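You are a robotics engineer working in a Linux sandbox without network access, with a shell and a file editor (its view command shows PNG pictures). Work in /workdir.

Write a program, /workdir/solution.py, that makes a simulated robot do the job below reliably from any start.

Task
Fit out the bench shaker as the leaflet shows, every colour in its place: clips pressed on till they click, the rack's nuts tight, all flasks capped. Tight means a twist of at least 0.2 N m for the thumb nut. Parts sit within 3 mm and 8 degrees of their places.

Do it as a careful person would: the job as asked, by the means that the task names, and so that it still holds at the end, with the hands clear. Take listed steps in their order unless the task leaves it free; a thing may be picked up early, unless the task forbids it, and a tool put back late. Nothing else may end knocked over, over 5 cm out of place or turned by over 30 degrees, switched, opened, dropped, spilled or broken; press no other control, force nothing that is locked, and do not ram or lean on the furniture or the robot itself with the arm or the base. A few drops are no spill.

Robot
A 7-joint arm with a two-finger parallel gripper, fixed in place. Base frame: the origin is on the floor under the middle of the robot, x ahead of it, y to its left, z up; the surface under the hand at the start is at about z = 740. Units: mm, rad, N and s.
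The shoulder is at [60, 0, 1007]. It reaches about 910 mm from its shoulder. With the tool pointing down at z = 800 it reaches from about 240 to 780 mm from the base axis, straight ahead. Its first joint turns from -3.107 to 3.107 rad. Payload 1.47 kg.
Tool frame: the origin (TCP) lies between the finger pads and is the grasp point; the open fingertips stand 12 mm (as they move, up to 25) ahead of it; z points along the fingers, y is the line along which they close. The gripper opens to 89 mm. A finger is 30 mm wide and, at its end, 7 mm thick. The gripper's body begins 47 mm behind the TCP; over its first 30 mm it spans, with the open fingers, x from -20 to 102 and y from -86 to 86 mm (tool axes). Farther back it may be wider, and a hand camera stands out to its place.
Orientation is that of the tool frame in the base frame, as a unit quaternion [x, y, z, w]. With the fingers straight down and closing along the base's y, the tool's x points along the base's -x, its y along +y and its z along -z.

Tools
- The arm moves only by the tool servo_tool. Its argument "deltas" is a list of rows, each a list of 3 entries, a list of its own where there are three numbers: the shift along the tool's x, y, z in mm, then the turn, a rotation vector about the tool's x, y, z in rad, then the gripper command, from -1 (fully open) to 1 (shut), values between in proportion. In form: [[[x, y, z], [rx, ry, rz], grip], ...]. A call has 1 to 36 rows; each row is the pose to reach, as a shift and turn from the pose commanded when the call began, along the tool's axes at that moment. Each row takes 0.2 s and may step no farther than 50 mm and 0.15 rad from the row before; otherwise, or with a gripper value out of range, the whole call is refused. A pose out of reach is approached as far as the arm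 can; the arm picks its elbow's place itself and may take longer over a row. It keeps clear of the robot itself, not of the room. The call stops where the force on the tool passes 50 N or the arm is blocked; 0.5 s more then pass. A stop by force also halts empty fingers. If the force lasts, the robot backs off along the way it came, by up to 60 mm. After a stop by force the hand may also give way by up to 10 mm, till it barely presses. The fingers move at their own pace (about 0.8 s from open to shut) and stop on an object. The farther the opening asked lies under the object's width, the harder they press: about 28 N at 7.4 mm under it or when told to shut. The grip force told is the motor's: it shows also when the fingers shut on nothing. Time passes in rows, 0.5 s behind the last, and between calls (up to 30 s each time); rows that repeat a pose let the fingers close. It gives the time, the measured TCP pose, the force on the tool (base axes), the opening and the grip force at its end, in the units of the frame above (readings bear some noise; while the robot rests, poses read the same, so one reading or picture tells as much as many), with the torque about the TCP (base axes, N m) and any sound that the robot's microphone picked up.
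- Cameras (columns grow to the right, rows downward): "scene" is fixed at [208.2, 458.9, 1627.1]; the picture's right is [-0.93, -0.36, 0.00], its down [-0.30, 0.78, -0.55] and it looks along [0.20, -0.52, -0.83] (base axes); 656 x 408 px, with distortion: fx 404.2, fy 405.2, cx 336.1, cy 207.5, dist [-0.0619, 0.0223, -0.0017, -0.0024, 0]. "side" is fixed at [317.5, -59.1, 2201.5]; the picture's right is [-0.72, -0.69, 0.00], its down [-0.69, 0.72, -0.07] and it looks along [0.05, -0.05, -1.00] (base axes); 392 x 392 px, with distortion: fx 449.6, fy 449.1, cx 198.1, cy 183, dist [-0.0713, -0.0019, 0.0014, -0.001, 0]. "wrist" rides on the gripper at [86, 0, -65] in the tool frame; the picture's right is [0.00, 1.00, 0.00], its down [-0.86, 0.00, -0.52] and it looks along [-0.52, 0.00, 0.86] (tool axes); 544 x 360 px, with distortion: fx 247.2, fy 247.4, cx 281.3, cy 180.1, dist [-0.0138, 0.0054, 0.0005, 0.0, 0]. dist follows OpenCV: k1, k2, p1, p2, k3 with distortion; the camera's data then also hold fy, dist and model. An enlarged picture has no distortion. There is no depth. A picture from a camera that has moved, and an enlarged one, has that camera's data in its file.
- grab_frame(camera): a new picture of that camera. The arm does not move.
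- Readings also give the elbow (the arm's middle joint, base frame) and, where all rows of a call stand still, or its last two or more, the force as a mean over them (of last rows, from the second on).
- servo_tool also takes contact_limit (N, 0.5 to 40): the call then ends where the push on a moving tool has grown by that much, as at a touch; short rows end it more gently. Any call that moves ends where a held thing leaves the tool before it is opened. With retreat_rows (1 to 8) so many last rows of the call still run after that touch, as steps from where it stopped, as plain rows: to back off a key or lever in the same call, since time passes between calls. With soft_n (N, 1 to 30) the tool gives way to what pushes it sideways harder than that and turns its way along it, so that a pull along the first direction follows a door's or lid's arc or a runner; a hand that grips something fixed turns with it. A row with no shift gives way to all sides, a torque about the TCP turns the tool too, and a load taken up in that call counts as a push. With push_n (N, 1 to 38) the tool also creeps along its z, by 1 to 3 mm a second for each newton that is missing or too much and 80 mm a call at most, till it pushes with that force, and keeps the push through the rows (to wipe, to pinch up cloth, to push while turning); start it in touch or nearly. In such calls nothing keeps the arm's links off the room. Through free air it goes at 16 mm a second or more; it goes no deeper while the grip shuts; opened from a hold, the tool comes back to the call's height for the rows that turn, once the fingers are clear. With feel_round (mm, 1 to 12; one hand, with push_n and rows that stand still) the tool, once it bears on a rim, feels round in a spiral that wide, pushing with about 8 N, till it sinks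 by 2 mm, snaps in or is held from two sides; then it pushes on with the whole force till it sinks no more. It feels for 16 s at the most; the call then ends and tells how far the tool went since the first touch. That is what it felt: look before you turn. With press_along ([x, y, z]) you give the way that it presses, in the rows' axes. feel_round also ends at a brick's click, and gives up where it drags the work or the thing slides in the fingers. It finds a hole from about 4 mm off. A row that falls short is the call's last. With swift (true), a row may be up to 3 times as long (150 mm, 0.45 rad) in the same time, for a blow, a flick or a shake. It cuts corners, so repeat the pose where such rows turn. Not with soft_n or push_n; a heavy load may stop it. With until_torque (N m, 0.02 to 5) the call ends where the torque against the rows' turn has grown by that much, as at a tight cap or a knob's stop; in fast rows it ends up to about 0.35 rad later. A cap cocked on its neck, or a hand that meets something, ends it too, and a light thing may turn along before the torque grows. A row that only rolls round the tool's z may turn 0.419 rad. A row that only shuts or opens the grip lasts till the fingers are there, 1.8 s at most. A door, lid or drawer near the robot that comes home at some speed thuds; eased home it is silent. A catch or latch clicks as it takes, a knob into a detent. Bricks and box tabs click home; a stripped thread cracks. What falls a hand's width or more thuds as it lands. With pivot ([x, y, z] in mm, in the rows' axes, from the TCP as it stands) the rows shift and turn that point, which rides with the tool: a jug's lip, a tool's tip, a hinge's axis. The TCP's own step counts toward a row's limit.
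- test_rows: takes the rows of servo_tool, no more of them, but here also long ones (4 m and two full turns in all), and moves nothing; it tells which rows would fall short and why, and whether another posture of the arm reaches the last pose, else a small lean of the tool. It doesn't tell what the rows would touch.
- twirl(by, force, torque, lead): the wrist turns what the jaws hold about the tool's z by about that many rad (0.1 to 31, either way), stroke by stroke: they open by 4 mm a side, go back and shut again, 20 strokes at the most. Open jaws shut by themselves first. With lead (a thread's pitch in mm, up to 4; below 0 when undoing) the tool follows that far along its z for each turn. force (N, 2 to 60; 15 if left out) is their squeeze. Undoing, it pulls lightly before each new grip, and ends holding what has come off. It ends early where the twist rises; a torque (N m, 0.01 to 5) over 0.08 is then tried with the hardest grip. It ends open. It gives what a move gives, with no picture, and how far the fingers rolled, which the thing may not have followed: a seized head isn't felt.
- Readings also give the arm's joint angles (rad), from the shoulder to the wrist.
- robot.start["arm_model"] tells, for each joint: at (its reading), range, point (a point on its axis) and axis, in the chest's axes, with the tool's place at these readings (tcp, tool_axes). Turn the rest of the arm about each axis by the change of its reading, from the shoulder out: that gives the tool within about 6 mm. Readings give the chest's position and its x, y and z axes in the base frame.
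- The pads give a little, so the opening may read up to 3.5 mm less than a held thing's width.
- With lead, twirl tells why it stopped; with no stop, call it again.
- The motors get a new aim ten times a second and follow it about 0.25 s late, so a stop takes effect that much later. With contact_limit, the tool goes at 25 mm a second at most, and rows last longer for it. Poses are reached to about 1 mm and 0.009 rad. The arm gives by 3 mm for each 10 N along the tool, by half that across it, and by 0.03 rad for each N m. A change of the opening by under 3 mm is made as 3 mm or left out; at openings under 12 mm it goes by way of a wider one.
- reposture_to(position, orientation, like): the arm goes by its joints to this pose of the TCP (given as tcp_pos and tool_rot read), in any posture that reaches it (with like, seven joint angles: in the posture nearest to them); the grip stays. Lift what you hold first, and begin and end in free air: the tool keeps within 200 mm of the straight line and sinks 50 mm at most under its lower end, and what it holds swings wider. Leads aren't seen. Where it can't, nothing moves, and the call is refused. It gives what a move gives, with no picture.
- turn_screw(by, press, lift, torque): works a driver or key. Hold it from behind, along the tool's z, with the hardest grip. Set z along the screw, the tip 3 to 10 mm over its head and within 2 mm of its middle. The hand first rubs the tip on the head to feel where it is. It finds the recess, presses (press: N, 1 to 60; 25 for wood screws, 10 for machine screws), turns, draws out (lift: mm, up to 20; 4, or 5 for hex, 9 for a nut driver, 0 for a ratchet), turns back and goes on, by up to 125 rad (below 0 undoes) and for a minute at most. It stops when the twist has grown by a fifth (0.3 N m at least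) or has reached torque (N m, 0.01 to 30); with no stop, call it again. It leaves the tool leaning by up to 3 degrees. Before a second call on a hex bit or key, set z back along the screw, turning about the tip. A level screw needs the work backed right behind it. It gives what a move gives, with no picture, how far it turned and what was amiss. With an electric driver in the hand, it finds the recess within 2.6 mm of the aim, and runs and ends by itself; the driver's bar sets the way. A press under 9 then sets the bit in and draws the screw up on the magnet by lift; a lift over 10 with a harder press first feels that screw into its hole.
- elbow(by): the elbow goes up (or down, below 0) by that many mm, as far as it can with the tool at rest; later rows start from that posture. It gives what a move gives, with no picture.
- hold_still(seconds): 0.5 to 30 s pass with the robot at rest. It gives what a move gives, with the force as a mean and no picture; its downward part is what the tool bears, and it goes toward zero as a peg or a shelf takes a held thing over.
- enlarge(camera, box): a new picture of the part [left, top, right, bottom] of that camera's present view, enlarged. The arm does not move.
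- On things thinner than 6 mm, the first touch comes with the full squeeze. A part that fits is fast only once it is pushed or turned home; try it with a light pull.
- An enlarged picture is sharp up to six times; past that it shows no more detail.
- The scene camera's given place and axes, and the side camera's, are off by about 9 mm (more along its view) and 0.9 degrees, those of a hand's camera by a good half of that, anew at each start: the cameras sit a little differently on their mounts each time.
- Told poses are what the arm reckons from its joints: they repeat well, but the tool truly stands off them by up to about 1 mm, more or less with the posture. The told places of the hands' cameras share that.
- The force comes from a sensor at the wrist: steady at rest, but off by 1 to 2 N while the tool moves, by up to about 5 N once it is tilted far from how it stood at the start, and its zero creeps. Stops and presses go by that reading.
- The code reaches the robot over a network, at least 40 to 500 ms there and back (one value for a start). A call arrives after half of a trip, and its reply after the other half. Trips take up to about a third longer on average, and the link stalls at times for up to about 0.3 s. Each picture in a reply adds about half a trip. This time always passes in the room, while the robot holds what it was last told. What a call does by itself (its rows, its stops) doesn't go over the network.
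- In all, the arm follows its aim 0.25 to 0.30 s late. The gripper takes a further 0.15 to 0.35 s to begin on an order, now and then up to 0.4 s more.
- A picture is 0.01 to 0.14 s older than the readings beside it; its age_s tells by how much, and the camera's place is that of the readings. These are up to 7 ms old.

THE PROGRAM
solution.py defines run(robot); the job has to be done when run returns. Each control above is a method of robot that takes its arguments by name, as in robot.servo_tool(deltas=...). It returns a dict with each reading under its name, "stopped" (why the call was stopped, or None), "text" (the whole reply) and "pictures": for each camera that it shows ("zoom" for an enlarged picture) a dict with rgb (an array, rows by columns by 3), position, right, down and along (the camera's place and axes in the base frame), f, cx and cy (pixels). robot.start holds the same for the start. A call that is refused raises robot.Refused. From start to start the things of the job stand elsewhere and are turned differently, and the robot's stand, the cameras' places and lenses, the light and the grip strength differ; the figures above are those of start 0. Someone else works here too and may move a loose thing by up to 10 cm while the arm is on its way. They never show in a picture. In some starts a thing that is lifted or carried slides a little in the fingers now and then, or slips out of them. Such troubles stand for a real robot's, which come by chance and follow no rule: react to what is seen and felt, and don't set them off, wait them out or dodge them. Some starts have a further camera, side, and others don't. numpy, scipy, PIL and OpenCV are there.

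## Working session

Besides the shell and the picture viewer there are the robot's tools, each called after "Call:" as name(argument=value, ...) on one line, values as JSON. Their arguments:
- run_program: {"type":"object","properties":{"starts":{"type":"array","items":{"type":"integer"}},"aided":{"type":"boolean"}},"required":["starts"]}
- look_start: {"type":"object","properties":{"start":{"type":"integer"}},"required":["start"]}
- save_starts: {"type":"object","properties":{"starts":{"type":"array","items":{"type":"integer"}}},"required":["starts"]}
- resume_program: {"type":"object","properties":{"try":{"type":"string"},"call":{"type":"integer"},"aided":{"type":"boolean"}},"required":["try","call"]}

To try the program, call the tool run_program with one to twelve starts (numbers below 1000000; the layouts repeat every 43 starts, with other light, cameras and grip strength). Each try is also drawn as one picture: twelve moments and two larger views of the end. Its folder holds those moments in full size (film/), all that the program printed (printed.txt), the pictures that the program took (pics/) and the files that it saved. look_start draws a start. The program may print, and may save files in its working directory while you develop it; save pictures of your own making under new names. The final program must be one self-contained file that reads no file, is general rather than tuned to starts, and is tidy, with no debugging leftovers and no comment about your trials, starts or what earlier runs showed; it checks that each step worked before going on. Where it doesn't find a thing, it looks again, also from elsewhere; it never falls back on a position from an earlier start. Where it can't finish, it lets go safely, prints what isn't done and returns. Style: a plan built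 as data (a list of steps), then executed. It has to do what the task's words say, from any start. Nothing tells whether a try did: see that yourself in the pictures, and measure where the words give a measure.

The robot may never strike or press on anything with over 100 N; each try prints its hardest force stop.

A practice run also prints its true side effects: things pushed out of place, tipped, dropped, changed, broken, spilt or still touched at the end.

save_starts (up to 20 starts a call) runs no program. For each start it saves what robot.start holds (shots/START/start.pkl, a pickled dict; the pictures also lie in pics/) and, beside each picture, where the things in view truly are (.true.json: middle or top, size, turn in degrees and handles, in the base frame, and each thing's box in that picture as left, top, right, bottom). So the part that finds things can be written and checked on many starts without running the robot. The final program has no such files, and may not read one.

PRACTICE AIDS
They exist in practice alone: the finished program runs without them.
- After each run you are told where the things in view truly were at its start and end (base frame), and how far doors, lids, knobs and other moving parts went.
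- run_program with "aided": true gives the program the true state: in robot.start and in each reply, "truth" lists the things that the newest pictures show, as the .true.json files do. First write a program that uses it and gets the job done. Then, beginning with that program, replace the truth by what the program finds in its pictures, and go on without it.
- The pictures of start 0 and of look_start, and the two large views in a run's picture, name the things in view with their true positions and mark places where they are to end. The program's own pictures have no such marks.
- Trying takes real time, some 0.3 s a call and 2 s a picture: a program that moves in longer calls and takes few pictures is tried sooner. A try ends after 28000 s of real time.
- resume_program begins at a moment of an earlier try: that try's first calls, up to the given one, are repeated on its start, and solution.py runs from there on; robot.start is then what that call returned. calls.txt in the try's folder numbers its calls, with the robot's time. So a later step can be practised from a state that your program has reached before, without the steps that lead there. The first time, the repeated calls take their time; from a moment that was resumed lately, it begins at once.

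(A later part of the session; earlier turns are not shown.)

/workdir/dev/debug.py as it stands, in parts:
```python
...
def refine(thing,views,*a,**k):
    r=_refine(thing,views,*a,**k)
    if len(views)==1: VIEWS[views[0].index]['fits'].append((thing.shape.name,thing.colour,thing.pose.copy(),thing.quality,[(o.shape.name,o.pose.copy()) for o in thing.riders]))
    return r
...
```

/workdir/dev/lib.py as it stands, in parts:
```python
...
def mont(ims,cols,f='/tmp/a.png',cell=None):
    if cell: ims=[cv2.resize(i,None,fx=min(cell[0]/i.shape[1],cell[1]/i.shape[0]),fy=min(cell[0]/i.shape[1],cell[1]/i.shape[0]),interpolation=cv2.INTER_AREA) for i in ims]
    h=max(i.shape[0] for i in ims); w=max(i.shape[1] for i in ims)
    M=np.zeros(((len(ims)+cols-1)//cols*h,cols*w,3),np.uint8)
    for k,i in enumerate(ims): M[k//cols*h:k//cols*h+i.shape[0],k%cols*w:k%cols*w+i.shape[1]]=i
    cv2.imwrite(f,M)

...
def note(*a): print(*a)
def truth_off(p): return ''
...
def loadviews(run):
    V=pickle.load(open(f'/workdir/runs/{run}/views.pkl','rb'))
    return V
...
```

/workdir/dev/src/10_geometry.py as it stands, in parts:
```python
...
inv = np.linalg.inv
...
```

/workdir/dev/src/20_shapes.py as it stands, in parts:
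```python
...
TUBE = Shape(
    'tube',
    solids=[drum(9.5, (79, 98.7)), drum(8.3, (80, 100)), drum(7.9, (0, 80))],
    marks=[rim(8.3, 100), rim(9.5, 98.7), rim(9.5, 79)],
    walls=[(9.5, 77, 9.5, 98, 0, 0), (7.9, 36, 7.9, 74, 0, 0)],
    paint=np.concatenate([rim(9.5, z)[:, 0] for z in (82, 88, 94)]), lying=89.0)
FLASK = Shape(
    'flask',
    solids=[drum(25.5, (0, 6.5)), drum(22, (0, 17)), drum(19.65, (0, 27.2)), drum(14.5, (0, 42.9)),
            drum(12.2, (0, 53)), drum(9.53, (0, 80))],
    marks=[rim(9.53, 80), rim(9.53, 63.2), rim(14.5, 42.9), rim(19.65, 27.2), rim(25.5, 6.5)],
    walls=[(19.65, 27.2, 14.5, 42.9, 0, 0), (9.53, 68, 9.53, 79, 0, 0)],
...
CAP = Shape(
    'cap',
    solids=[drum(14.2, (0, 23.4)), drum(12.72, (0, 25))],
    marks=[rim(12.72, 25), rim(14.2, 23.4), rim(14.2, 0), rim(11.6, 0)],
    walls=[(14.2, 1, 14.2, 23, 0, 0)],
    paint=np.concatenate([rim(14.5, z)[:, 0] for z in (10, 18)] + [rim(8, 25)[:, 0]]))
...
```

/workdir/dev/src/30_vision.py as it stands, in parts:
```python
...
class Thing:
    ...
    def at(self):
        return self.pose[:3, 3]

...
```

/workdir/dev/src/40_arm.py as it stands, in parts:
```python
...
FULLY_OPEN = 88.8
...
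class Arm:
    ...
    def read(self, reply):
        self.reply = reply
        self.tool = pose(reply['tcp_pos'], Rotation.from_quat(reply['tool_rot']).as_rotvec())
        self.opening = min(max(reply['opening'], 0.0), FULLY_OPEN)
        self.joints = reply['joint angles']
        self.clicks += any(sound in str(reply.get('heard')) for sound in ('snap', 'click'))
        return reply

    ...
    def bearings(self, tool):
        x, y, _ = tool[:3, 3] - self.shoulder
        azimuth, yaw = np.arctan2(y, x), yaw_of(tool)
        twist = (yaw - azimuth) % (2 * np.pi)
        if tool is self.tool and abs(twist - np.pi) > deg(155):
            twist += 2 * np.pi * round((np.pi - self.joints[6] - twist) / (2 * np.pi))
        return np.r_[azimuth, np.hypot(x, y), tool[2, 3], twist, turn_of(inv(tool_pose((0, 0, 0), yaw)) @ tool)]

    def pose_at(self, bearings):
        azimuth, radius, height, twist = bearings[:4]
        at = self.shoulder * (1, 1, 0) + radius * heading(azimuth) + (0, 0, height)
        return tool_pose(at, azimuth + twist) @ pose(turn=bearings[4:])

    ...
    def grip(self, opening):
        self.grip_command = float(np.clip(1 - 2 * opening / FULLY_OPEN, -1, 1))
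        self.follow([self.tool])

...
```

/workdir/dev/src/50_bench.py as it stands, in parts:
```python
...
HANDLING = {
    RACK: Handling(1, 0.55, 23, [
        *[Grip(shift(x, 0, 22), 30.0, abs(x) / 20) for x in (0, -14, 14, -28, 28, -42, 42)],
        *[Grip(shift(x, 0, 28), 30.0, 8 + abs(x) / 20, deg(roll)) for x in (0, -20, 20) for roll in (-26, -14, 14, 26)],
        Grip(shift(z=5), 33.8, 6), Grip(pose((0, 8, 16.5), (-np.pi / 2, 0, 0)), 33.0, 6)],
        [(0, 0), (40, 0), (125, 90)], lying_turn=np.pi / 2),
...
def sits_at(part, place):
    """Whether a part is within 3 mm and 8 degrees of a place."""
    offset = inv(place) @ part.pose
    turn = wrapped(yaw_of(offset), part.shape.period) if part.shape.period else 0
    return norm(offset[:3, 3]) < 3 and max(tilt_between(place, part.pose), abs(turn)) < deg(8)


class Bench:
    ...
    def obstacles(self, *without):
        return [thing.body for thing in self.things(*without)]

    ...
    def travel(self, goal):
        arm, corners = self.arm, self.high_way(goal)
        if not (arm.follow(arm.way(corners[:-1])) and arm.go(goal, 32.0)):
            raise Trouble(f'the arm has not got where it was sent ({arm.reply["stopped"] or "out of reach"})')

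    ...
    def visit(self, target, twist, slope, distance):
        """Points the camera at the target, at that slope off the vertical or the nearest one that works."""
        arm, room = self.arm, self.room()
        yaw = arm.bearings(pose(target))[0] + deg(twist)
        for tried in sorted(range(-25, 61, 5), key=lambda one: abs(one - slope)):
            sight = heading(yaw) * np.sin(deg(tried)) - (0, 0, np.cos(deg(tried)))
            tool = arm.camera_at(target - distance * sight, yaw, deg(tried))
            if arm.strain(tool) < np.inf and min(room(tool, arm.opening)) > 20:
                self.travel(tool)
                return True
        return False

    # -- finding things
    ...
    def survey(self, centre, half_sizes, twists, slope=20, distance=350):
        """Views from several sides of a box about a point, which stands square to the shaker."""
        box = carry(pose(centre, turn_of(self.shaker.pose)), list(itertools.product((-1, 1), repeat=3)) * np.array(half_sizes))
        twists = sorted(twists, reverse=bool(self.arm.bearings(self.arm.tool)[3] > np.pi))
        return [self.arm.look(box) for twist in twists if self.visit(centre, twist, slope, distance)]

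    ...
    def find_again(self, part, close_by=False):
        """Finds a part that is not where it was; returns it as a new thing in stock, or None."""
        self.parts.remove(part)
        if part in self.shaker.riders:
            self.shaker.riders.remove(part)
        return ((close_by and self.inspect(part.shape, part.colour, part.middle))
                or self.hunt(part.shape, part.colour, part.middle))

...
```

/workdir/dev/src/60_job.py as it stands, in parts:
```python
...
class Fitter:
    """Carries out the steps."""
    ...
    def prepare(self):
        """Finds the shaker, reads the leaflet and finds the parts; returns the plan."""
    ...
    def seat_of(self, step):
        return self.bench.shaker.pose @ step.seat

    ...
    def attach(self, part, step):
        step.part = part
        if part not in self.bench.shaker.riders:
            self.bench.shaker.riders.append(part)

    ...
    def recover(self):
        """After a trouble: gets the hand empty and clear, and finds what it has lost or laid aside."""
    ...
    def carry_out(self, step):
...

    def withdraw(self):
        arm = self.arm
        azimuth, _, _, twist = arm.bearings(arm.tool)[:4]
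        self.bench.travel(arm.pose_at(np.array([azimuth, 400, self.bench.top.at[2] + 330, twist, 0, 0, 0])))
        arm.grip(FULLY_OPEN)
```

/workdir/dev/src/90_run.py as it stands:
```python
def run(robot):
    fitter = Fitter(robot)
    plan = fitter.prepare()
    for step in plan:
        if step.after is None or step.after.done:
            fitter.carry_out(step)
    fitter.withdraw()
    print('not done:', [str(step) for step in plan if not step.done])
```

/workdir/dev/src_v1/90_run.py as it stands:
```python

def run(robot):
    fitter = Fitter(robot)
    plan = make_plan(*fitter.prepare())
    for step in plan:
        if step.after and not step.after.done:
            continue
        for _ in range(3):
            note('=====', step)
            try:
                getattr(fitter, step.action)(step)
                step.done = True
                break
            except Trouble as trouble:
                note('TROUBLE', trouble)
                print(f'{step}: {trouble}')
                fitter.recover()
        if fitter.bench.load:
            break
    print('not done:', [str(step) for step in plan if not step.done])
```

```bash
cd /workdir && ls runs | tail -5 && for s in 10 18 26 3; do echo "== $s"; grep -n -E "TROUBLE|LOST|ASIDE|touched|CRASH|end; cpu|found|fallen" runs/016_start$s/log.txt | cut -c1-260; done; sed -n 1,140p runs/016_start10/log.txt | cut -c1-230
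```

```text
015_start0
016_start10
016_start18
016_start26
016_start3
== 10
290:[1707 #537 v138] end; cpu 68 views 139
== 18
293:[1535 #534 v138] end; cpu 59 views 139
== 26
276:[1574 #516 v129] end; cpu 61 views 130
== 3
216:[1212 #411 v106] fallen [('green flask', 0.84, [620.0, 292.0, 784.0], 0), ('green flask', 0.3, [610.0, 299.0, 783.0], 139), ('green flask', 0.24, [619.0, 304.0, 767.0], 111), ('green flask', 0.2, [622.0, 295.0, 790.0], 178)]
217:[1263 #423 v110] fallen [('green flask', 0.86, [620.0, 292.0, 784.0], 0), ('green flask', 0.19, [616.0, 304.0, 782.0], 140), ('green flask', 0.15, [604.0, 295.0, 780.0], 133), ('green flask', 0.15, [610.0, 297.0, 781.0], 141)]
218:[1263 #423 v110] found green flask 0.86 [620.41 291.77 783.75] tilt 0 true-est [1.6, -0.8, 0.2] tilt 0
219:[1263 #423 v110] TROUBLE the green flask is not where it was
295:[1546 #555 v148] end; cpu 101 views 149
[149 #56 v18] tray 0.87 [ -59.13 -315.34  -69.5 ]
[149 #56 v18] tray 0.77 [-67.1  306.03 -69.5 ]
[149 #56 v18] spot [('rack', 0.77, [443.0, 177.0, 744.0]), ('rack', 0.58, [471.0, 177.0, 744.0]), ('rack', 0.57, [415.0, 176.0, 744.0]), ('rack', 0.49, [499.0, 178.0, 744.0]), ('rack', 0.46, [387.0, 176.0, 744.0]), ('rack', 0.36, 
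[149 #56 v18] spot [('yellow flask', 0.84, [345.0, -437.0, 744.0]), ('green flask', 0.83, [555.0, -437.0, 743.0]), ('blue flask', 0.82, [344.0, -592.0, 744.0]), ('red flask', 0.75, [554.0, -593.0, 743.0])]
[149 #56 v18] spot [('clip', 0.69, [555.0, -516.0, 744.0]), ('clip', 0.65, [450.0, -436.0, 744.0]), ('clip', 0.65, [345.0, -514.0, 744.0]), ('clip', 0.64, [448.0, -592.0, 744.0]), ('clip', 0.33, [429.0, 31.0, 742.0]), ('clip', 0.3
[149 #56 v18] spot [('green cap', 0.87, [449.0, -515.0, 744.0]), ('red cap', 0.84, [330.0, 30.0, 745.0]), ('yellow cap', 0.84, [444.0, 33.0, 744.0]), ('blue cap', 0.83, [387.0, 32.0, 745.0])]
[149 #56 v18] spot [('purple tube', 0.65, [557.0, 107.0, 744.0]), ('pink tube', 0.65, [445.0, 105.0, 745.0]), ('orange tube', 0.63, [333.0, 102.0, 745.0]), ('white tube', 0.62, [501.0, 106.0, 744.0]), ('black tube', 0.62, [389.0, 
[149 #56 v18] spot [('nut', 0.67, [564.0, 35.0, 744.0]), ('nut', 0.63, [508.0, 34.0, 744.0]), ('nut', 0.41, [319.0, -618.0, 743.0]), ('nut', 0.37, [587.0, -421.0, 741.0]), ('nut', 0.31, [585.0, -601.0, 743.0])]
[149 #56 v18] cal [ 509.73 -199.8   813.1 ] -0.21 [ 2.45 -1.88  5.8 ] [-7.49 -1.61  4.1 ]
[149 #56 v18] [('rack', 0.77), ('yellow flask', 0.84), ('green flask', 0.83), ('blue flask', 0.82), ('red flask', 0.75), ('clip', 0.69), ('clip', 0.65), ('clip', 0.65), ('clip', 0.64), ('green cap', 0.87), ('red cap', 0.84), ('yel
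[149 #56 v18] ===== mount the rack
[149 #56 v18] move rack cost 9.1 lean -0.0 gcost 1.4 from [155.   0.  -0.   0.] to [109.  -0.  -0.   0.] place [52.  0. -0.] tilt 0.0
[180 #61 v19] hover rack q 0.68 off [ 0.31 -0.02  0.41] true-est [0.5, 0.3, -0.8] tilt 0
[186 #64 v20] low rack q 0.65 off [0.41 0.1  0.35] tool off [-0.62  0.03 -0.02]
[188 #65 v20] grip 29.9 27.4 [-1.0, -0.4, 1.1]
[216 #70 v21] load rack q 0.78 0.78 (array([ 0.2, -0.2, -0. ]), array([ 0. , -0. ,  0.2])) (array([ 0.2, -0.2, -0. ]), array([ 0. , -0. ,  0.2]))
[216 #71 v22] shaker q 0.79 moved [0.14 0.69 0.28] 0.06
[216 #71 v22] off [ 0.34 -0.39 34.79]
[225 #73 v22]     servo_tool {'contact_limit': 8.0} stopped in row 20: the force on the tool changed by as much   [561.9, -172.1, 848.2] F [-1.3, 0.4, 0.1] op 29.9 []
[226 #74 v22] down [0.35 0.03 1.19] [-0.4, 0.2, -0.3] [0.02, -0.05, -0.01]
[230 #77 v23] placed rack q 0.82 off [ 0.37 -0.03  0.91] true-est [0.9, 0.5, -0.8] tilt 0
[230 #77 v23] ===== mount the nut
[230 #77 v23] move nut cost 0.1 lean -0.0 gcost 0.0 from [146.  -0.   0.  -0.] to [135.  -0.  -0.   0.] place [ 52. -93.  13.] tilt 0.0
[239 #82 v24] hover nut q 0.66 off [0.56 0.82 0.03] true-est [0.2, -0.1, -0.7] tilt 0
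[245 #85 v25] low nut q 0.68 off [ 0.16 -0.41  0.29] tool off [-0.28 -0.09  0.16]
[247 #86 v25] grip 25.5 27.9 [-0.7, -0.1, -0.2]
[270 #90 v26] load nut q 0.66 0.65 (array([ 0.2, -0.1, -0.2]), array([-0.1, -0.2, -0. ])) (array([ 0.3, -0.1, -0.3]), array([-0.1, -0.2, -0. ]))
[270 #91 v27] shaker q 0.79 moved [-0.26 -0.75  0.1 ] -0.04
[270 #91 v27] off [ 0.44  1.41 21.6 ]
[273 #93 v28] load nut q 0.69 0.69 (array([ 0.1, -0. , -0.1]), array([-0.1, -0. , -0. ])) (array([ 0.1, -0. , -0.1]), array([-0.1, -0. , -0. ]))
[273 #94 v29] shaker q 0.83 moved [ 0.06 -0.01 -0.11] 0.02
[273 #94 v29] off [-0.34 -0.16 14.74]
[279 #96 v29]     servo_tool {'contact_limit': 8.0} stopped in row 10: the force on the tool changed by as much   [561.4, -292.5, 875.6] F [-0.6, -0.2, 0.0] op 25.5 []
[280 #97 v29] down [0.12 0.   0.74] [-0.7, 0.0, 0.0] [0.0, -0.1, -0.01]
[284 #100 v30] placed nut q 0.79 off [-0.05 -0.07  0.26] true-est [0.5, -0.1, -0.1] tilt 0
[284 #100 v30] ===== tighten the nut
[290 #104 v31] over nut lean 0 q 0.77 off [ 0.01  0.09 -0.02]
[359 #106 v31]     twirl {'by': 25, 'force': 15, 'torque': 0.32, 'lead': 1.25}   [561.5, -292.9, 877.6] F [-0.4, 0.0, -0.3] op 38.3 ['fingers rolled: 17.802']
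[421 #107 v31]     twirl {'by': 25, 'force': 15, 'torque': 0.32, 'lead': 1.25}   [561.5, -292.5, 875.5] F [-0.2, -0.1, -0.3] op 38.3 ['fingers rolled: 16.057']
[465 #108 v31]     twirl {'by': 25, 'force': 15, 'torque': 0.32, 'lead': 1.25} the twist at the wrist rose to the torque asked for  [561.5, -292.5, 874.4] F [-0.3, 0.0, -0.4] op 38.9 ['fingers rolled: 4.032', 'stopped: the twist a
[469 #111 v32] placed nut q 0.73 off [-0.06 -0.26 -0.2 ] true-est [0.5, 0.1, -0.9] tilt 0
[469 #111 v32] ===== mount the nut
[469 #111 v32] move nut cost 0.4 lean -0.0 gcost 0.0 from [116.  -0.  -0.  -0.] to [117.  -0.  -0.  -0.] place [52. 93. 13.] tilt 0.0
[477 #116 v33] hover nut q 0.7 off [0.4  0.18 0.13] true-est [0.2, -0.3, -0.5] tilt 0
[484 #119 v34] low nut q 0.61 off [0.23 0.06 0.48] tool off [ 0.17 -0.43  0.87]
[486 #120 v34] grip 25.5 27.9 [-0.1, 0.0, -0.1]
[498 #123 v35] load nut q 0.63 0.63 (array([ 0.2, -0.1, -0.1]), array([-0.4, -0.6, -0. ])) (array([ 0.2, -0.1, -0.1]), array([-0.4, -0.6,  0. ]))
[498 #124 v36] shaker q 0.8 moved [-0.02  0.95  0.12] -0.08
[498 #124 v36] off [ 0.68  0.01 20.81]
[505 #126 v36]     servo_tool {'contact_limit': 8.0} stopped in row 15: the force on the tool changed by as much   [561.4, -107.3, 874.9] F [-0.2, -0.3, 0.4] op 25.5 []
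[506 #127 v36] down [0.28 0.08 0.45] [-0.3, -0.2, 0.0] [0.01, -0.02, 0.01]
[511 #130 v37] placed nut q 0.79 off [0.23 0.18 0.1 ] true-est [0.5, -0.1, -0.1] tilt 0
[511 #130 v37] ===== tighten the nut
[516 #134 v38] over nut lean 0 q 0.78 off [-0.23  0.11  0.14]
[584 #136 v38]     twirl {'by': 25, 'force': 15, 'torque': 0.32, 'lead': 1.25}   [561.5, -106.8, 878.2] F [-0.5, -0.5, -0.2] op 38.3 ['fingers rolled: 17.453']
[646 #137 v38]     twirl {'by': 25, 'force': 15, 'torque': 0.32, 'lead': 1.25}   [561.5, -107.1, 874.4] F [-0.6, -0.8, -0.1] op 38.3 ['fingers rolled: 15.708']
[682 #138 v38]     twirl {'by': 25, 'force': 15, 'torque': 0.32, 'lead': 1.25} the twist at the wrist rose to the torque asked for  [561.3, -106.8, 873.9] F [-0.2, -0.6, -0.4] op 38.9 ['fingers rolled: 4.503', 'stopped: the twist 
[686 #141 v39] placed nut q 0.72 off [ 0.45  0.01 -0.26] true-est [0.3, 0.1, -0.9] tilt 0
[686 #141 v39] ===== mount the clip
[686 #141 v39] move clip cost 1.0 lean -0.0 gcost 0.0 from [138.  -0.   0.  -0.] to [101.  -0.  -0.  -0.] place [-42. 117.   2.] tilt 0.0
[696 #146 v40] hover clip q 0.83 off [-0.23  0.76 -0.37] 
[702 #149 v41] low clip q 0.78 off [-0.01  0.14  0.46] tool off [ 0.22 -0.55  0.87]
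[705 #150 v41] grip 59.7 27.7 [0.0, -0.6, 0.0]
[727 #154 v42] load clip q 0.69 0.73 (array([ 0.6, -0.1, -0.1]), array([0.1, 0.1, 0.2])) (array([ 0. , -0.3,  0.7]), array([-0. ,  0.2, -0.2]))
[727 #155 v43] shaker q 0.74 moved [-0.48 -0.19 -0.13] -0.05
[727 #155 v43] off [-0.45  0.21 18.57]
[734 #157 v43]     servo_tool {'contact_limit': 8.0} stopped in row 14: the force on the tool changed by as much   [468.0, -83.1, 851.0] F [-0.8, -0.5, 0.6] op 59.7 []
[735 #158 v43] down [0.51 0.05 0.67] [-0.8, -0.6, 0.4] [0.08, 0.0, -0.01]
[739 #161 v44] placed clip q 0.77 off [ 0.07  0.38 -0.24] 
[739 #161 v44] ===== press the clip
[746 #165 v45] over clip lean 0 q 0.73 off [-0.07 -0.09  0.16]
[752 #167 v45]     servo_tool {'contact_limit': 4} stopped in row 9: the force on the tool changed by as much a  [468.5, -83.0, 847.4] F [-0.1, -0.3, 0.0] op 0.0 []
[752 #167 v45] touch [ 0.78 -0.14  0.33]
[755 #168 v45]     servo_tool {'push_n': 24, 'soft_n': 4}   [468.6, -83.0, 846.9] F [-4.1, -0.4, 24.4] op 0.0 []
[755 #168 v45] pressed [ 0.88 -0.14 -0.17] [-4.1, -0.4, 24.4]
[758 #169 v45]     servo_tool {'push_n': 32, 'soft_n': 4}  snap [467.8, -82.8, 846.0] F [-3.6, -0.1, 32.5] op 0.0 []
[758 #169 v45] pressed [ 0.08  0.06 -1.07] [-3.6, -0.1, 32.5]
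[762 #171 v45] risen [ 0.08 -0.34 55.33] [0.1, -0.6, -0.3]
[762 #171 v45] ===== mount the clip
[762 #171 v45] move clip cost 2.4 lean 5.0 gcost 0.0 from [137.   0.   5.   0.] to [111.  -0.   5.  -0.] place [-42.  39.   2.] tilt 0.0
[772 #176 v46] hover clip q 0.85 off [-0.33  1.68 -0.02] 
[778 #179 v47] low clip q 0.8 off [0.11 0.17 0.1 ] tool off [ 0.23  0.2  -0.02]
[782 #180 v47] grip 60.0 27.9 [-0.1, -0.6, 0.1]
[804 #184 v48] load clip q 0.78 0.78 (array([ 0.1, -0.2,  0.2]), array([ 0. ,  0.2, -0.3])) (array([ 0.1, -0.2,  0.3]), array([ 0. ,  0.2, -0.3]))
[804 #185 v49] shaker q 0.78 moved [ 0.8  -0.12 -0.24] -0.08
[804 #185 v49] off [-1.28  0.68 18.93]
[807 #187 v50] load clip q 0.78 0.76 (array([-0.,  0., -0.]), array([ 0. , -0.1, -0.2])) (array([ 0.1,  0. , -0.2]), array([ 0. , -0.2, -0.2]))
[807 #188 v51] shaker q 0.76 moved [ 0.11 -0.34 -0.07] 0.01
[807 #188 v51] off [-0.09 -0.18 12.82]
[814 #190 v51]     servo_tool {'contact_limit': 8.0} stopped in row 14: the force on the tool changed by as much   [468.2, -160.0, 851.8] F [-0.1, -0.6, 0.6] op 60.0 []
[815 #191 v51] down [0.25 0.46 0.3 ] [0.7, -2.4, -0.3] [0.06, 0.07, 0.0]
[819 #194 v52] placed clip q 0.77 off [ 0.01 -0.08 -0.06] 
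[819 #194 v52] ===== press the clip
[826 #198 v53] over clip lean 0 q 0.79 off [0.06 0.1  0.43]
[832 #200 v53]     servo_tool {'contact_limit': 4} stopped in row 8: the force on the tool changed by as much a  [468.4, -160.0, 847.5] F [0.2, -0.7, 0.6] op 0.0 []
[832 #200 v53] touch [0.9  0.29 0.3 ]
[835 #201 v53]     servo_tool {'push_n': 24, 'soft_n': 4}  snap [468.2, -160.4, 846.1] F [-4.8, 0.2, 25.1] op 0.0 []
[835 #201 v53] pressed [ 0.7  -0.11 -1.1 ] [-4.8, 0.2, 25.1]
[840 #203 v53] risen [ 0.    0.59 55.3 ] [-0.1, -0.8, -0.1]
[840 #203 v53] ===== mount the clip
[840 #203 v53] move clip cost 0.2 lean -0.0 gcost 0.0 from [151.  -0.   0.  -0.] to [120.  -0.  -0.   0.] place [-42. -39.   2.] tilt 0.0
[848 #208 v54] hover clip q 0.86 off [-0.25 -0.24 -0.37] 
[855 #211 v55] low clip q 0.69 off [ 0.08 -0.2   0.43] tool off [-0.4   0.28  0.71]
[858 #212 v55] grip 59.7 27.7 [0.2, -0.4, 0.0]
[877 #216 v56] load clip q 0.76 0.76 (array([-0.1, -0.2,  0.1]), array([-0. ,  0.3,  0. ])) (array([-0.1, -0.2,  0.1]), array([-0. ,  0.3,  0. ]))
[877 #217 v57] shaker q 0.79 moved [-0.45 -0.42 -0.  ] 0.2
[877 #217 v57] off [ 0.21  0.03 18.72]
[884 #219 v57]     servo_tool {'contact_limit': 8.0} stopped in row 16: the force on the tool changed by as much   [467.8, -238.7, 851.1] F [-0.7, -0.1, 0.8] op 59.7 []
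[886 #220 v57] down [ 0.49 -0.13  0.32] [-0.7, -0.1, 0.5] [0.02, 0.02, -0.01]
[890 #223 v58] placed clip q 0.78 off [0.06 0.07 0.01] 
[890 #223 v58] ===== press the clip
[897 #227 v59] over clip lean 0 q 0.78 off [-0.13 -0.16  0.36]
[903 #229 v59]     servo_tool {'contact_limit': 4} stopped in row 10: the force on the tool changed by as much   [467.4, -238.4, 847.3] F [-0.3, -0.5, 0.4] op 0.0 []
[903 #229 v59] touch [-0.32  0.37  0.1 ]
[906 #230 v59]     servo_tool {'push_n': 24, 'soft_n': 4}  snap [467.1, -238.5, 846.2] F [-4.5, 2.9, 25.7] op 0.0 []
[906 #230 v59] pressed [-0.62  0.27 -1.  ] [-4.5, 2.9, 25.7]
[910 #232 v59] risen [ 0.58 -0.03 54.9 ] [-0.2, -0.3, -0.6]
[910 #232 v59] ===== mount the clip
[910 #232 v59] move clip cost 2.2 lean -0.0 gcost 0.0 from [56.  0. -0.  0.] to [128.  -0.  -0.  -0.] place [ -42. -117.    2.] tilt 0.0
[920 #237 v60] hover clip q 0.86 off [-0.42 -2.04  0.11] 
[926 #240 v61] low clip q 0.84 off [0.08 0.25 0.25] tool off [-0.51 -0.07  0.36]
[930 #241 v61] grip 59.7 27.8 [-0.3, -0.4, -0.3]
[948 #245 v62] load clip q 0.75 0.76 (array([-0.3, -0.2,  0.4]), array([-0. ,  0.5,  0.1])) (array([-0.3, -0.2,  0.5]), array([-0. ,  0.6,  0.1]))
[948 #246 v63] shaker q 0.68 moved [ 0.18 -0.35  0.2 ] -0.12
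[948 #246 v63] off [-0.38  0.02 18.76]
[956 #248 v63]     servo_tool {'contact_limit': 8.0} stopped in row 15: the force on the tool changed by as much   [467.9, -316.6, 851.5] F [-0.5, -0.1, 0.7] op 59.7 []
[957 #249 v63] down [ 0.48 -0.29  0.1 ] [-0.4, -0.3, 0.3] [0.08, 0.04, 0.0]
[961 #252 v64] placed clip q 0.76 off [ 0.23 -0.31 -0.13] 
[961 #252 v64] ===== press the clip
[968 #256 v65] over clip lean 0 q 0.76 off [-0.02  0.33  0.36]
[974 #258 v65]     servo_tool {'contact_limit': 4} stopped in row 10: the force on the tool changed by as much   [468.0, -316.5, 847.2] F [-0.3, -0.2, 0.0] op 0.0 []
[974 #258 v65] touch [ 0.48  0.37 -0.06]
[977 #259 v65]     servo_tool {'push_n': 24, 'soft_n': 4}   [468.1, -316.5, 846.7] F [-3.6, 2.3, 25.0] op 0.0 []
[977 #259 v65] pressed [ 0.58  0.37 -0.56] [-3.6, 2.3, 25.0]
[980 #260 v65]     servo_tool {'push_n': 32, 'soft_n': 4}  snap [467.6, -316.6, 846.0] F [-2.3, 1.3, 31.5] op 0.0 []
[980 #260 v65] pressed [ 0.08  0.27 -1.26] [-2.3, 1.3, 31.5]
[984 #262 v65] risen [-0.02  0.57 53.84] [-0.4, -0.5, -0.5]
[984 #262 v65] ===== mount the black tube
[984 #262 v65] move black tube cost 0.0 lean -0.0 gcost 0.0 from [133.   0.   0.  -0.] to [132.  -0.  -0.   0.] place [ 52.  -56.    5.5] tilt 0.0
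[994 #267 v66] hover black tube q 0.68 off [-0.19 -0.51 -0.39] true-est [1.3, 0.9, -0.1] tilt 0
```

View /workdir/runs/016_start10/film.png

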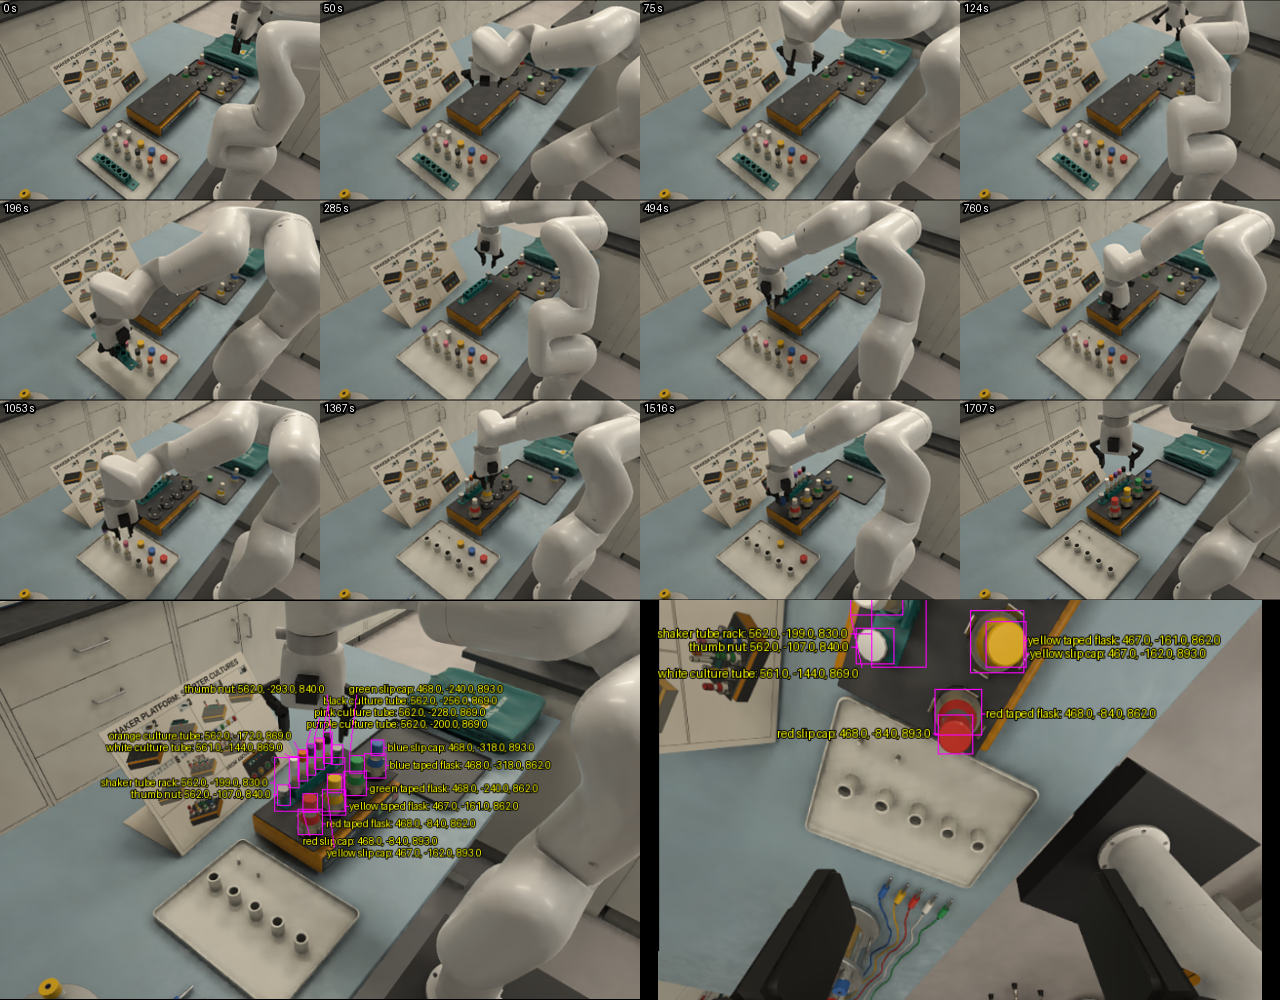

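```bash
cd /workdir && cat > /tmp/t1.py <<'E'
exec(open('/workdir/dev/lib.py').read())
V=loadviews('016_start10')
for i,d in enumerate(V[:20]): print(i,d['by'],end='; ')
i=[i for i,d in enumerate(V) if d['by'].startswith('read_leaflet')][0]
im=cv2.imdecode(V[i]['pic']['rgb'],1)[:,:,::-1]
cv2.imwrite('/tmp/a.png',cv2.resize(im,None,fx=2,fy=2,interpolation=cv2.INTER_CUBIC))
E
python3 /tmp/t1.py; ls /workdir /workdir/runs/016_start10; find /workdir -name "*leaf*" | head; grep -E "^\[.*(move|down|placed|off \[.*\]$)" runs/016_start10/log.txt | sed -n 45,130p | grep -E "move |down|placed" | cut -c1-170
```

```text
0 find_shaker/prepare; 1 find_shaker/prepare; 2 find_shaker/prepare; 3 calibrate_camera/prepare; 4 calibrate_camera/prepare; 5 calibrate_camera/prepare; 6 calibrate_camera/prepare; 7 calibrate_camera/prepare; 8 calibrate_camera/prepare; 9 calibrate_camera/prepare; 10 read_leaflet/prepare; 11 read_leaflet/prepare; 12 read_leaflet/prepare; 13 survey/take_stock; 14 survey/take_stock; 15 survey/take_stock; 16 survey/take_stock; 17 survey/take_stock; 18 survey/take_stock; 19 sight/approach; /workdir:
__pycache__
dev
mont.py
pics
runs
shots
solution.py
start0

/workdir/runs/016_start10:
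calls.txt
film
film.png
log.txt
pics
printed.txt
solution.py
views.pkl
[886 #220 v57] down [ 0.49 -0.13  0.32] [-0.7, -0.1, 0.5] [0.02, 0.02, -0.01]
[890 #223 v58] placed clip q 0.78 off [0.06 0.07 0.01] 
[910 #232 v59] move clip cost 2.2 lean -0.0 gcost 0.0 from [56.  0. -0.  0.] to [128.  -0.  -0.  -0.] place [ -42. -117.    2.] tilt 0.0
[957 #249 v63] down [ 0.48 -0.29  0.1 ] [-0.4, -0.3, 0.3] [0.08, 0.04, 0.0]
[961 #252 v64] placed clip q 0.76 off [ 0.23 -0.31 -0.13] 
[984 #262 v65] move black tube cost 0.0 lean -0.0 gcost 0.0 from [133.   0.   0.  -0.] to [132.  -0.  -0.   0.] place [ 52.  -56.    5.5] tilt 0.0
[1040 #280 v69] down [ 0.26  0.01 -0.57] [-0.4, -0.4, -0.6] [0.06, 0.0, 0.0]
[1045 #283 v70] placed black tube q 0.73 off [ 0.13  0.55 -0.17] true-est [0.6, -0.6, -0.0] tilt 0
[1045 #283 v70] move pink tube cost 1.5 lean -0.0 gcost 0.0 from [135.   0.   0.  -0.] to [114.  -0.  -0.  -0.] place [ 52.  -28.    5.5] tilt 0.0
[1094 #299 v74] down [ 0.33  0.01 -0.41] [-2.3, 0.5, 6.0] [0.16, 0.15, -0.01]
[1098 #302 v75] placed pink tube q 0.78 off [-0.18 -0.78  0.28] true-est [1.0, 0.7, -0.7] tilt 0
[1098 #302 v75] move purple tube cost 0.8 lean -0.0 gcost 0.0 from [123.   0.   0.  -0.] to [111.  -0.  -0.   0.] place [52.   0.   5.5] tilt 0.0
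[1154 #325 v83] down [ 0.12  0.29 -0.66] [-1.0, 0.3, -0.8] [0.04, -0.07, 0.0]
[1158 #328 v84] placed purple tube q 0.73 off [ 0.08 -0.11 -0.03] true-est [0.7, 0.4, -0.8] tilt 0
[1158 #328 v84] move orange tube cost 1.1 lean -0.0 gcost 0.0 from [114.   0.   0.  -0.] to [109.  -0.  -0.   0.] place [52.  28.   5.5] tilt 0.0
[1210 #345 v88] down [ 0.14  0.25 -0.74] [-3.2, 1.7, 6.1] [0.08, 0.09, -0.01]
[1214 #348 v89] placed orange tube q 0.8 off [ 0.03 -0.54 -0.18] true-est [0.8, 0.6, -0.7] tilt 0
[1214 #348 v89] move white tube cost 0.8 lean -0.0 gcost 0.0 from [107.   0.   0.  -0.] to [106.  -0.  -0.   0.] place [52.  56.   5.5] tilt 0.0
[1258 #364 v93] down [ 0.45 -0.02 -0.68] [-2.9, 0.8, 6.5] [0.01, 0.09, -0.01]
[1263 #367 v94] placed white tube q 0.81 off [-0.32 -0.35 -0.01] true-est [0.1, 0.5, -0.9] tilt 0
[1263 #367 v94] move red flask cost 5.4 lean 20.0 gcost 0.0 from [170.  -0.  20.  -0.] to [176.  -0.  20.  -0.] place [-42. 117.   8.] tilt 0.0
[1321 #385 v98] down [ 0.68 -0.42  0.45] [-1.0, 0.3, -0.7] [-0.07, -0.1, -0.01]
[1325 #388 v99] placed red flask q 0.87 off [ 0.28 -0.42 -0.29] true-est [0.7, -0.4, 0.0] tilt 0
[1325 #388 v99] move yellow flask cost 0.0 lean -0.0 gcost 0.0 from [177.   0.  -0.   0.] to [172.  -0.  -0.   0.] place [-42.  39.   8.] tilt 0.0
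[1376 #405 v103] down [ 0.63 -0.54  0.24] [-0.1, 0.1, -0.6] [-0.04, -0.17, 0.0]
[1380 #408 v104] placed yellow flask q 0.87 off [-0.07  0.02  0.27] true-est [-0.0, 0.1, -0.5] tilt 0
[1380 #408 v104] move green flask cost 0.0 lean -0.0 gcost 0.0 from [176.  -0.  -0.   0.] to [180.  -0.  -0.   0.] place [-42. -39.   8.] tilt 0.0
[1425 #427 v110] down [ 0.97 -0.39  0.6 ] [-0.6, 0.3, -0.3] [-0.03, -0.03, 0.01]
[1429 #430 v111] placed green flask q 0.88 off [ 0.25 -0.68  0.45] true-est [-0.3, -0.4, -0.1] tilt 0
[1429 #430 v111] move blue flask cost 0.0 lean -0.0 gcost 0.0 from [184.   0.  -0.  -0.] to [188.  -0.  -0.   0.] place [ -42. -117.    8.] tilt 0.0
[1477 #447 v115] down [0.44 0.74 0.94] [-0.1, -0.2, -1.0] [-0.13, -0.13, 0.01]
[1481 #450 v116] placed blue flask q 0.88 off [-0.59  1.04  0.48] true-est [0.2, -0.1, -0.1] tilt 0
[1481 #450 v116] move blue cap cost 1.3 lean -0.0 gcost 0.0 from [174.  -0.   0.  -0.] to [158.  -0.  -0.   0.] place [ -42.  -117.    66.5] tilt 0.0
[1539 #468 v120] down [ 0.71 -0.41  0.69] [-0.8, 0.2, -0.3] [-0.03, -0.1, 0.01]
[1543 #471 v121] placed blue cap q 0.79 off [ 0.42 -0.32  0.23] true-est [0.1, -0.4, 0.4] tilt 0
[1543 #471 v121] move green cap cost 1.3 lean -0.0 gcost 0.0 from [158.  -0.  -0.  -0.] to [150.  -0.  -0.   0.] place [-42.  -39.   66.5] tilt 0.0
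[1590 #488 v125] down [0.56 0.03 0.47] [-0.6, 0.3, -0.1] [-0.05, -0.05, 0.01]
[1594 #491 v126] placed green cap q 0.78 off [ 0.32 -0.18  0.04] true-est [0.4, -0.2, 0.3] tilt 0
[1594 #491 v126] move yellow cap cost 1.3 lean -0.0 gcost 0.0 from [130.   0.  -0.  -0.] to [127.  -0.  -0.   0.] place [-42.   39.   66.5] tilt 0.0
```

```bash
cd /workdir && cat > /tmp/t1.py <<'E'
exec(open('/workdir/dev/lib.py').read())
V=loadviews('016_start10')
ims=[cv2.resize(cv2.imdecode(V[i]['pic']['rgb'],1)[:,:,::-1],None,fx=1.5,fy=1.5,interpolation=cv2.INTER_CUBIC) for i in (10,11,12)]
mont(ims,2)
E
python3 /tmp/t1.py; ls pics pics/* | head -30
```

```text
pics:ls: cannot access 'pics/*': No such file or directory
```

View /tmp/a.png

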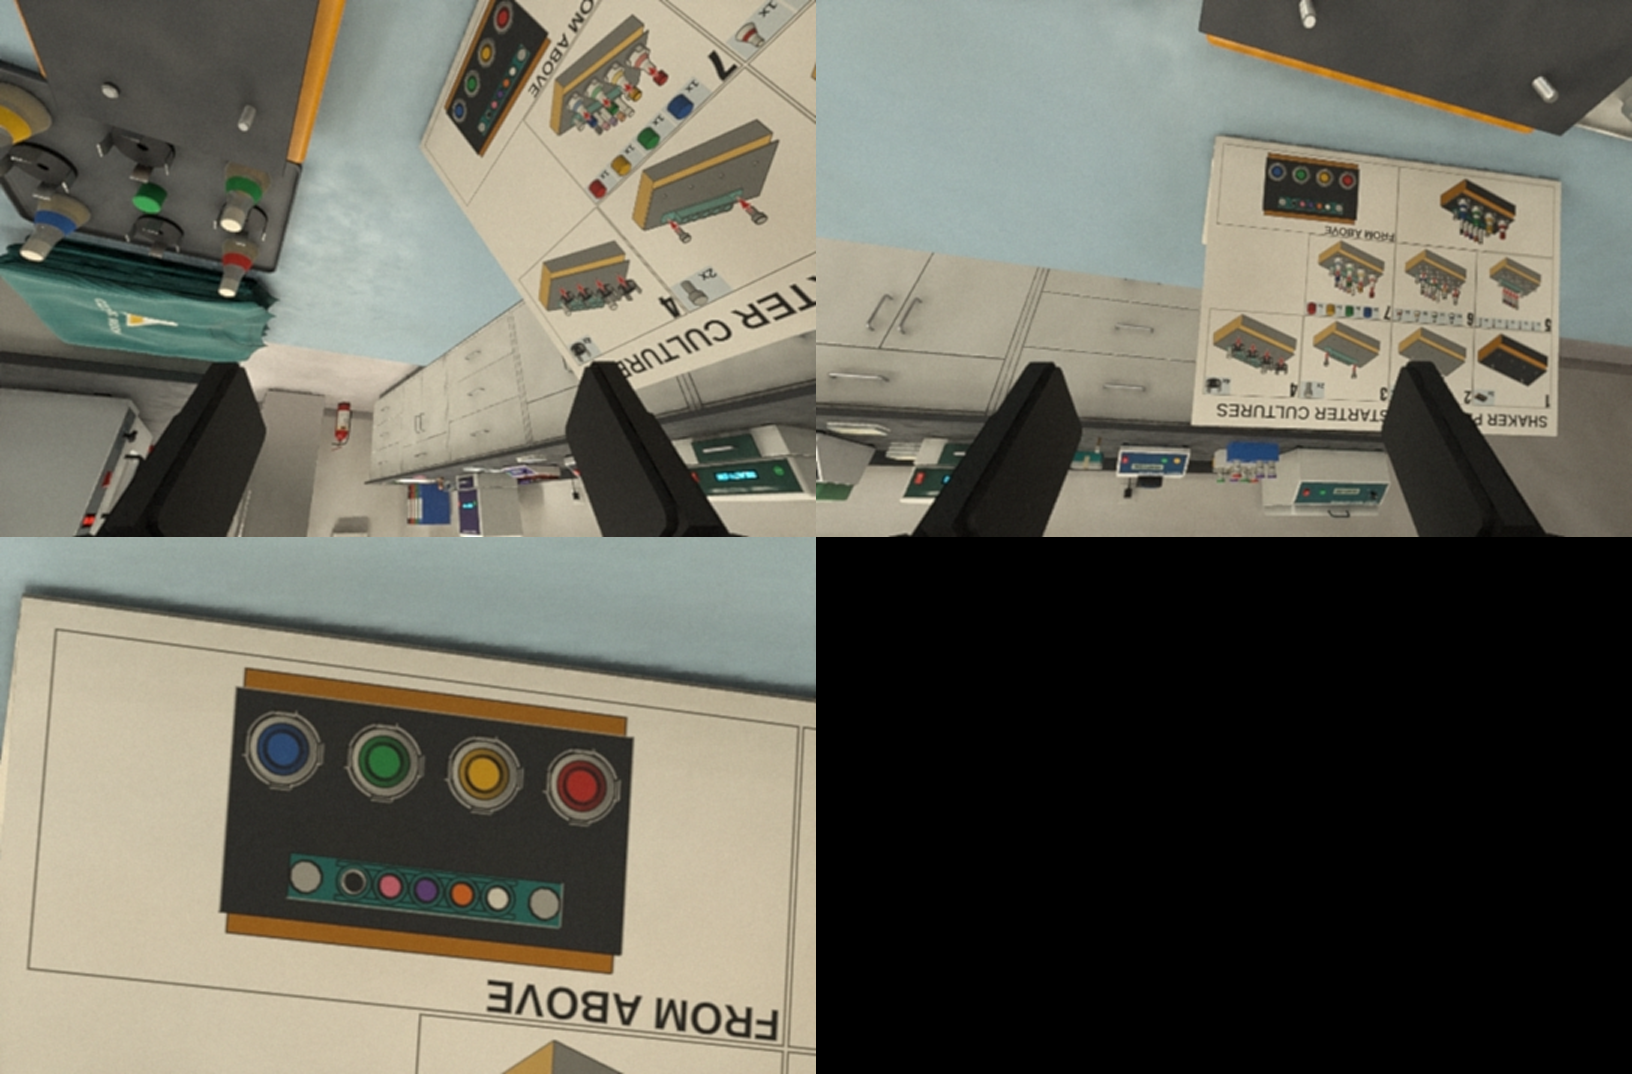

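```bash
cd /workdir && python3 - <<'E'
import re
p='dev/src/60_job.py'; s=open(p).read()
old=s[s.index('    def withdraw(self):'):]
new='''    def review(self, plan):
        """Looks over the platform; a step whose part has left its place counts as not done."""
        bench = self.bench
        views = bench.survey(bench.shaker.at + (0, 0, 65), (65, 140, 40), (100, 180, 260), 25, 250)
        refine(bench.shaker, views, bench.obstacles(bench.shaker, *bench.shaker.riders), [1.5, 1.5, 0.1, 0, 0, 0.003])
        for step in reversed(plan):
            if step.done and step.shape in (TUBE, FLASK, CAP):
                part, seat = step.part, self.seat_of(step)
                refine(part, views, bench.obstacles(part), [1.5, 1.5, 1, 0, 0, 0])
                note('review', part, round(part.quality, 2), (inv(seat) @ part.pose)[:3, 3], truth_off(part))
                if part.quality < HANDLING[part.shape].least_quality or not sits_at(part, seat):
                    part = bench.find_again(part, close_by=True)
                    step.done = part is not None and sits_at(part, seat)
                    if step.done:
                        self.attach(part, step)

    def execute(self, plan):
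        """Takes the steps in their order, and goes over those again that do not hold at the end."""
        for _ in range(3):
            for step in plan:
                if not step.done and (step.after is None or step.after.done):
                    self.carry_out(step)
            done = [step for step in plan if step.done]
            self.review(plan)
            if all(step.done for step in done):
                break

    def withdraw(self):
        """Leaves the hand empty, open and well above the bench."""
        bench, arm = self.bench, self.arm
        if bench.load:
            self.recover()
        azimuth, _, _, twist = arm.bearings(arm.tool)[:4]
        bench.travel(arm.pose_at(np.array([azimuth, 400, bench.top.at[2] + 330, twist, 0, 0, 0])))
        arm.grip(FULLY_OPEN)
'''
s=s.replace(old,new); open(p,'w').write(s)
open('dev/src/90_run.py','w').write('''

def run(robot):
    fitter, plan = Fitter(robot), []
    try:
        plan = fitter.prepare()
        fitter.execute(plan)
    except (Trouble, robot.Refused) as trouble:
        print(f'stopped: {trouble}')
    with suppress(Trouble, robot.Refused):
        fitter.withdraw()
    left = ', '.join(str(step) for step in plan if not step.done) if plan else 'the whole job'
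    print(f'not done: {left}' if left else 'the shaker is fitted out')
''')
p='dev/src/50_bench.py'; s=open(p).read()
s=s.replace('''                self.travel(tool)
                return True
        return False
''','''                with suppress(Trouble):
                    self.travel(tool)
                    return True
                break
        return False
''')
open(p,'w').write(s)
E
dev/build.sh
```

```text
1888 solution.py
```

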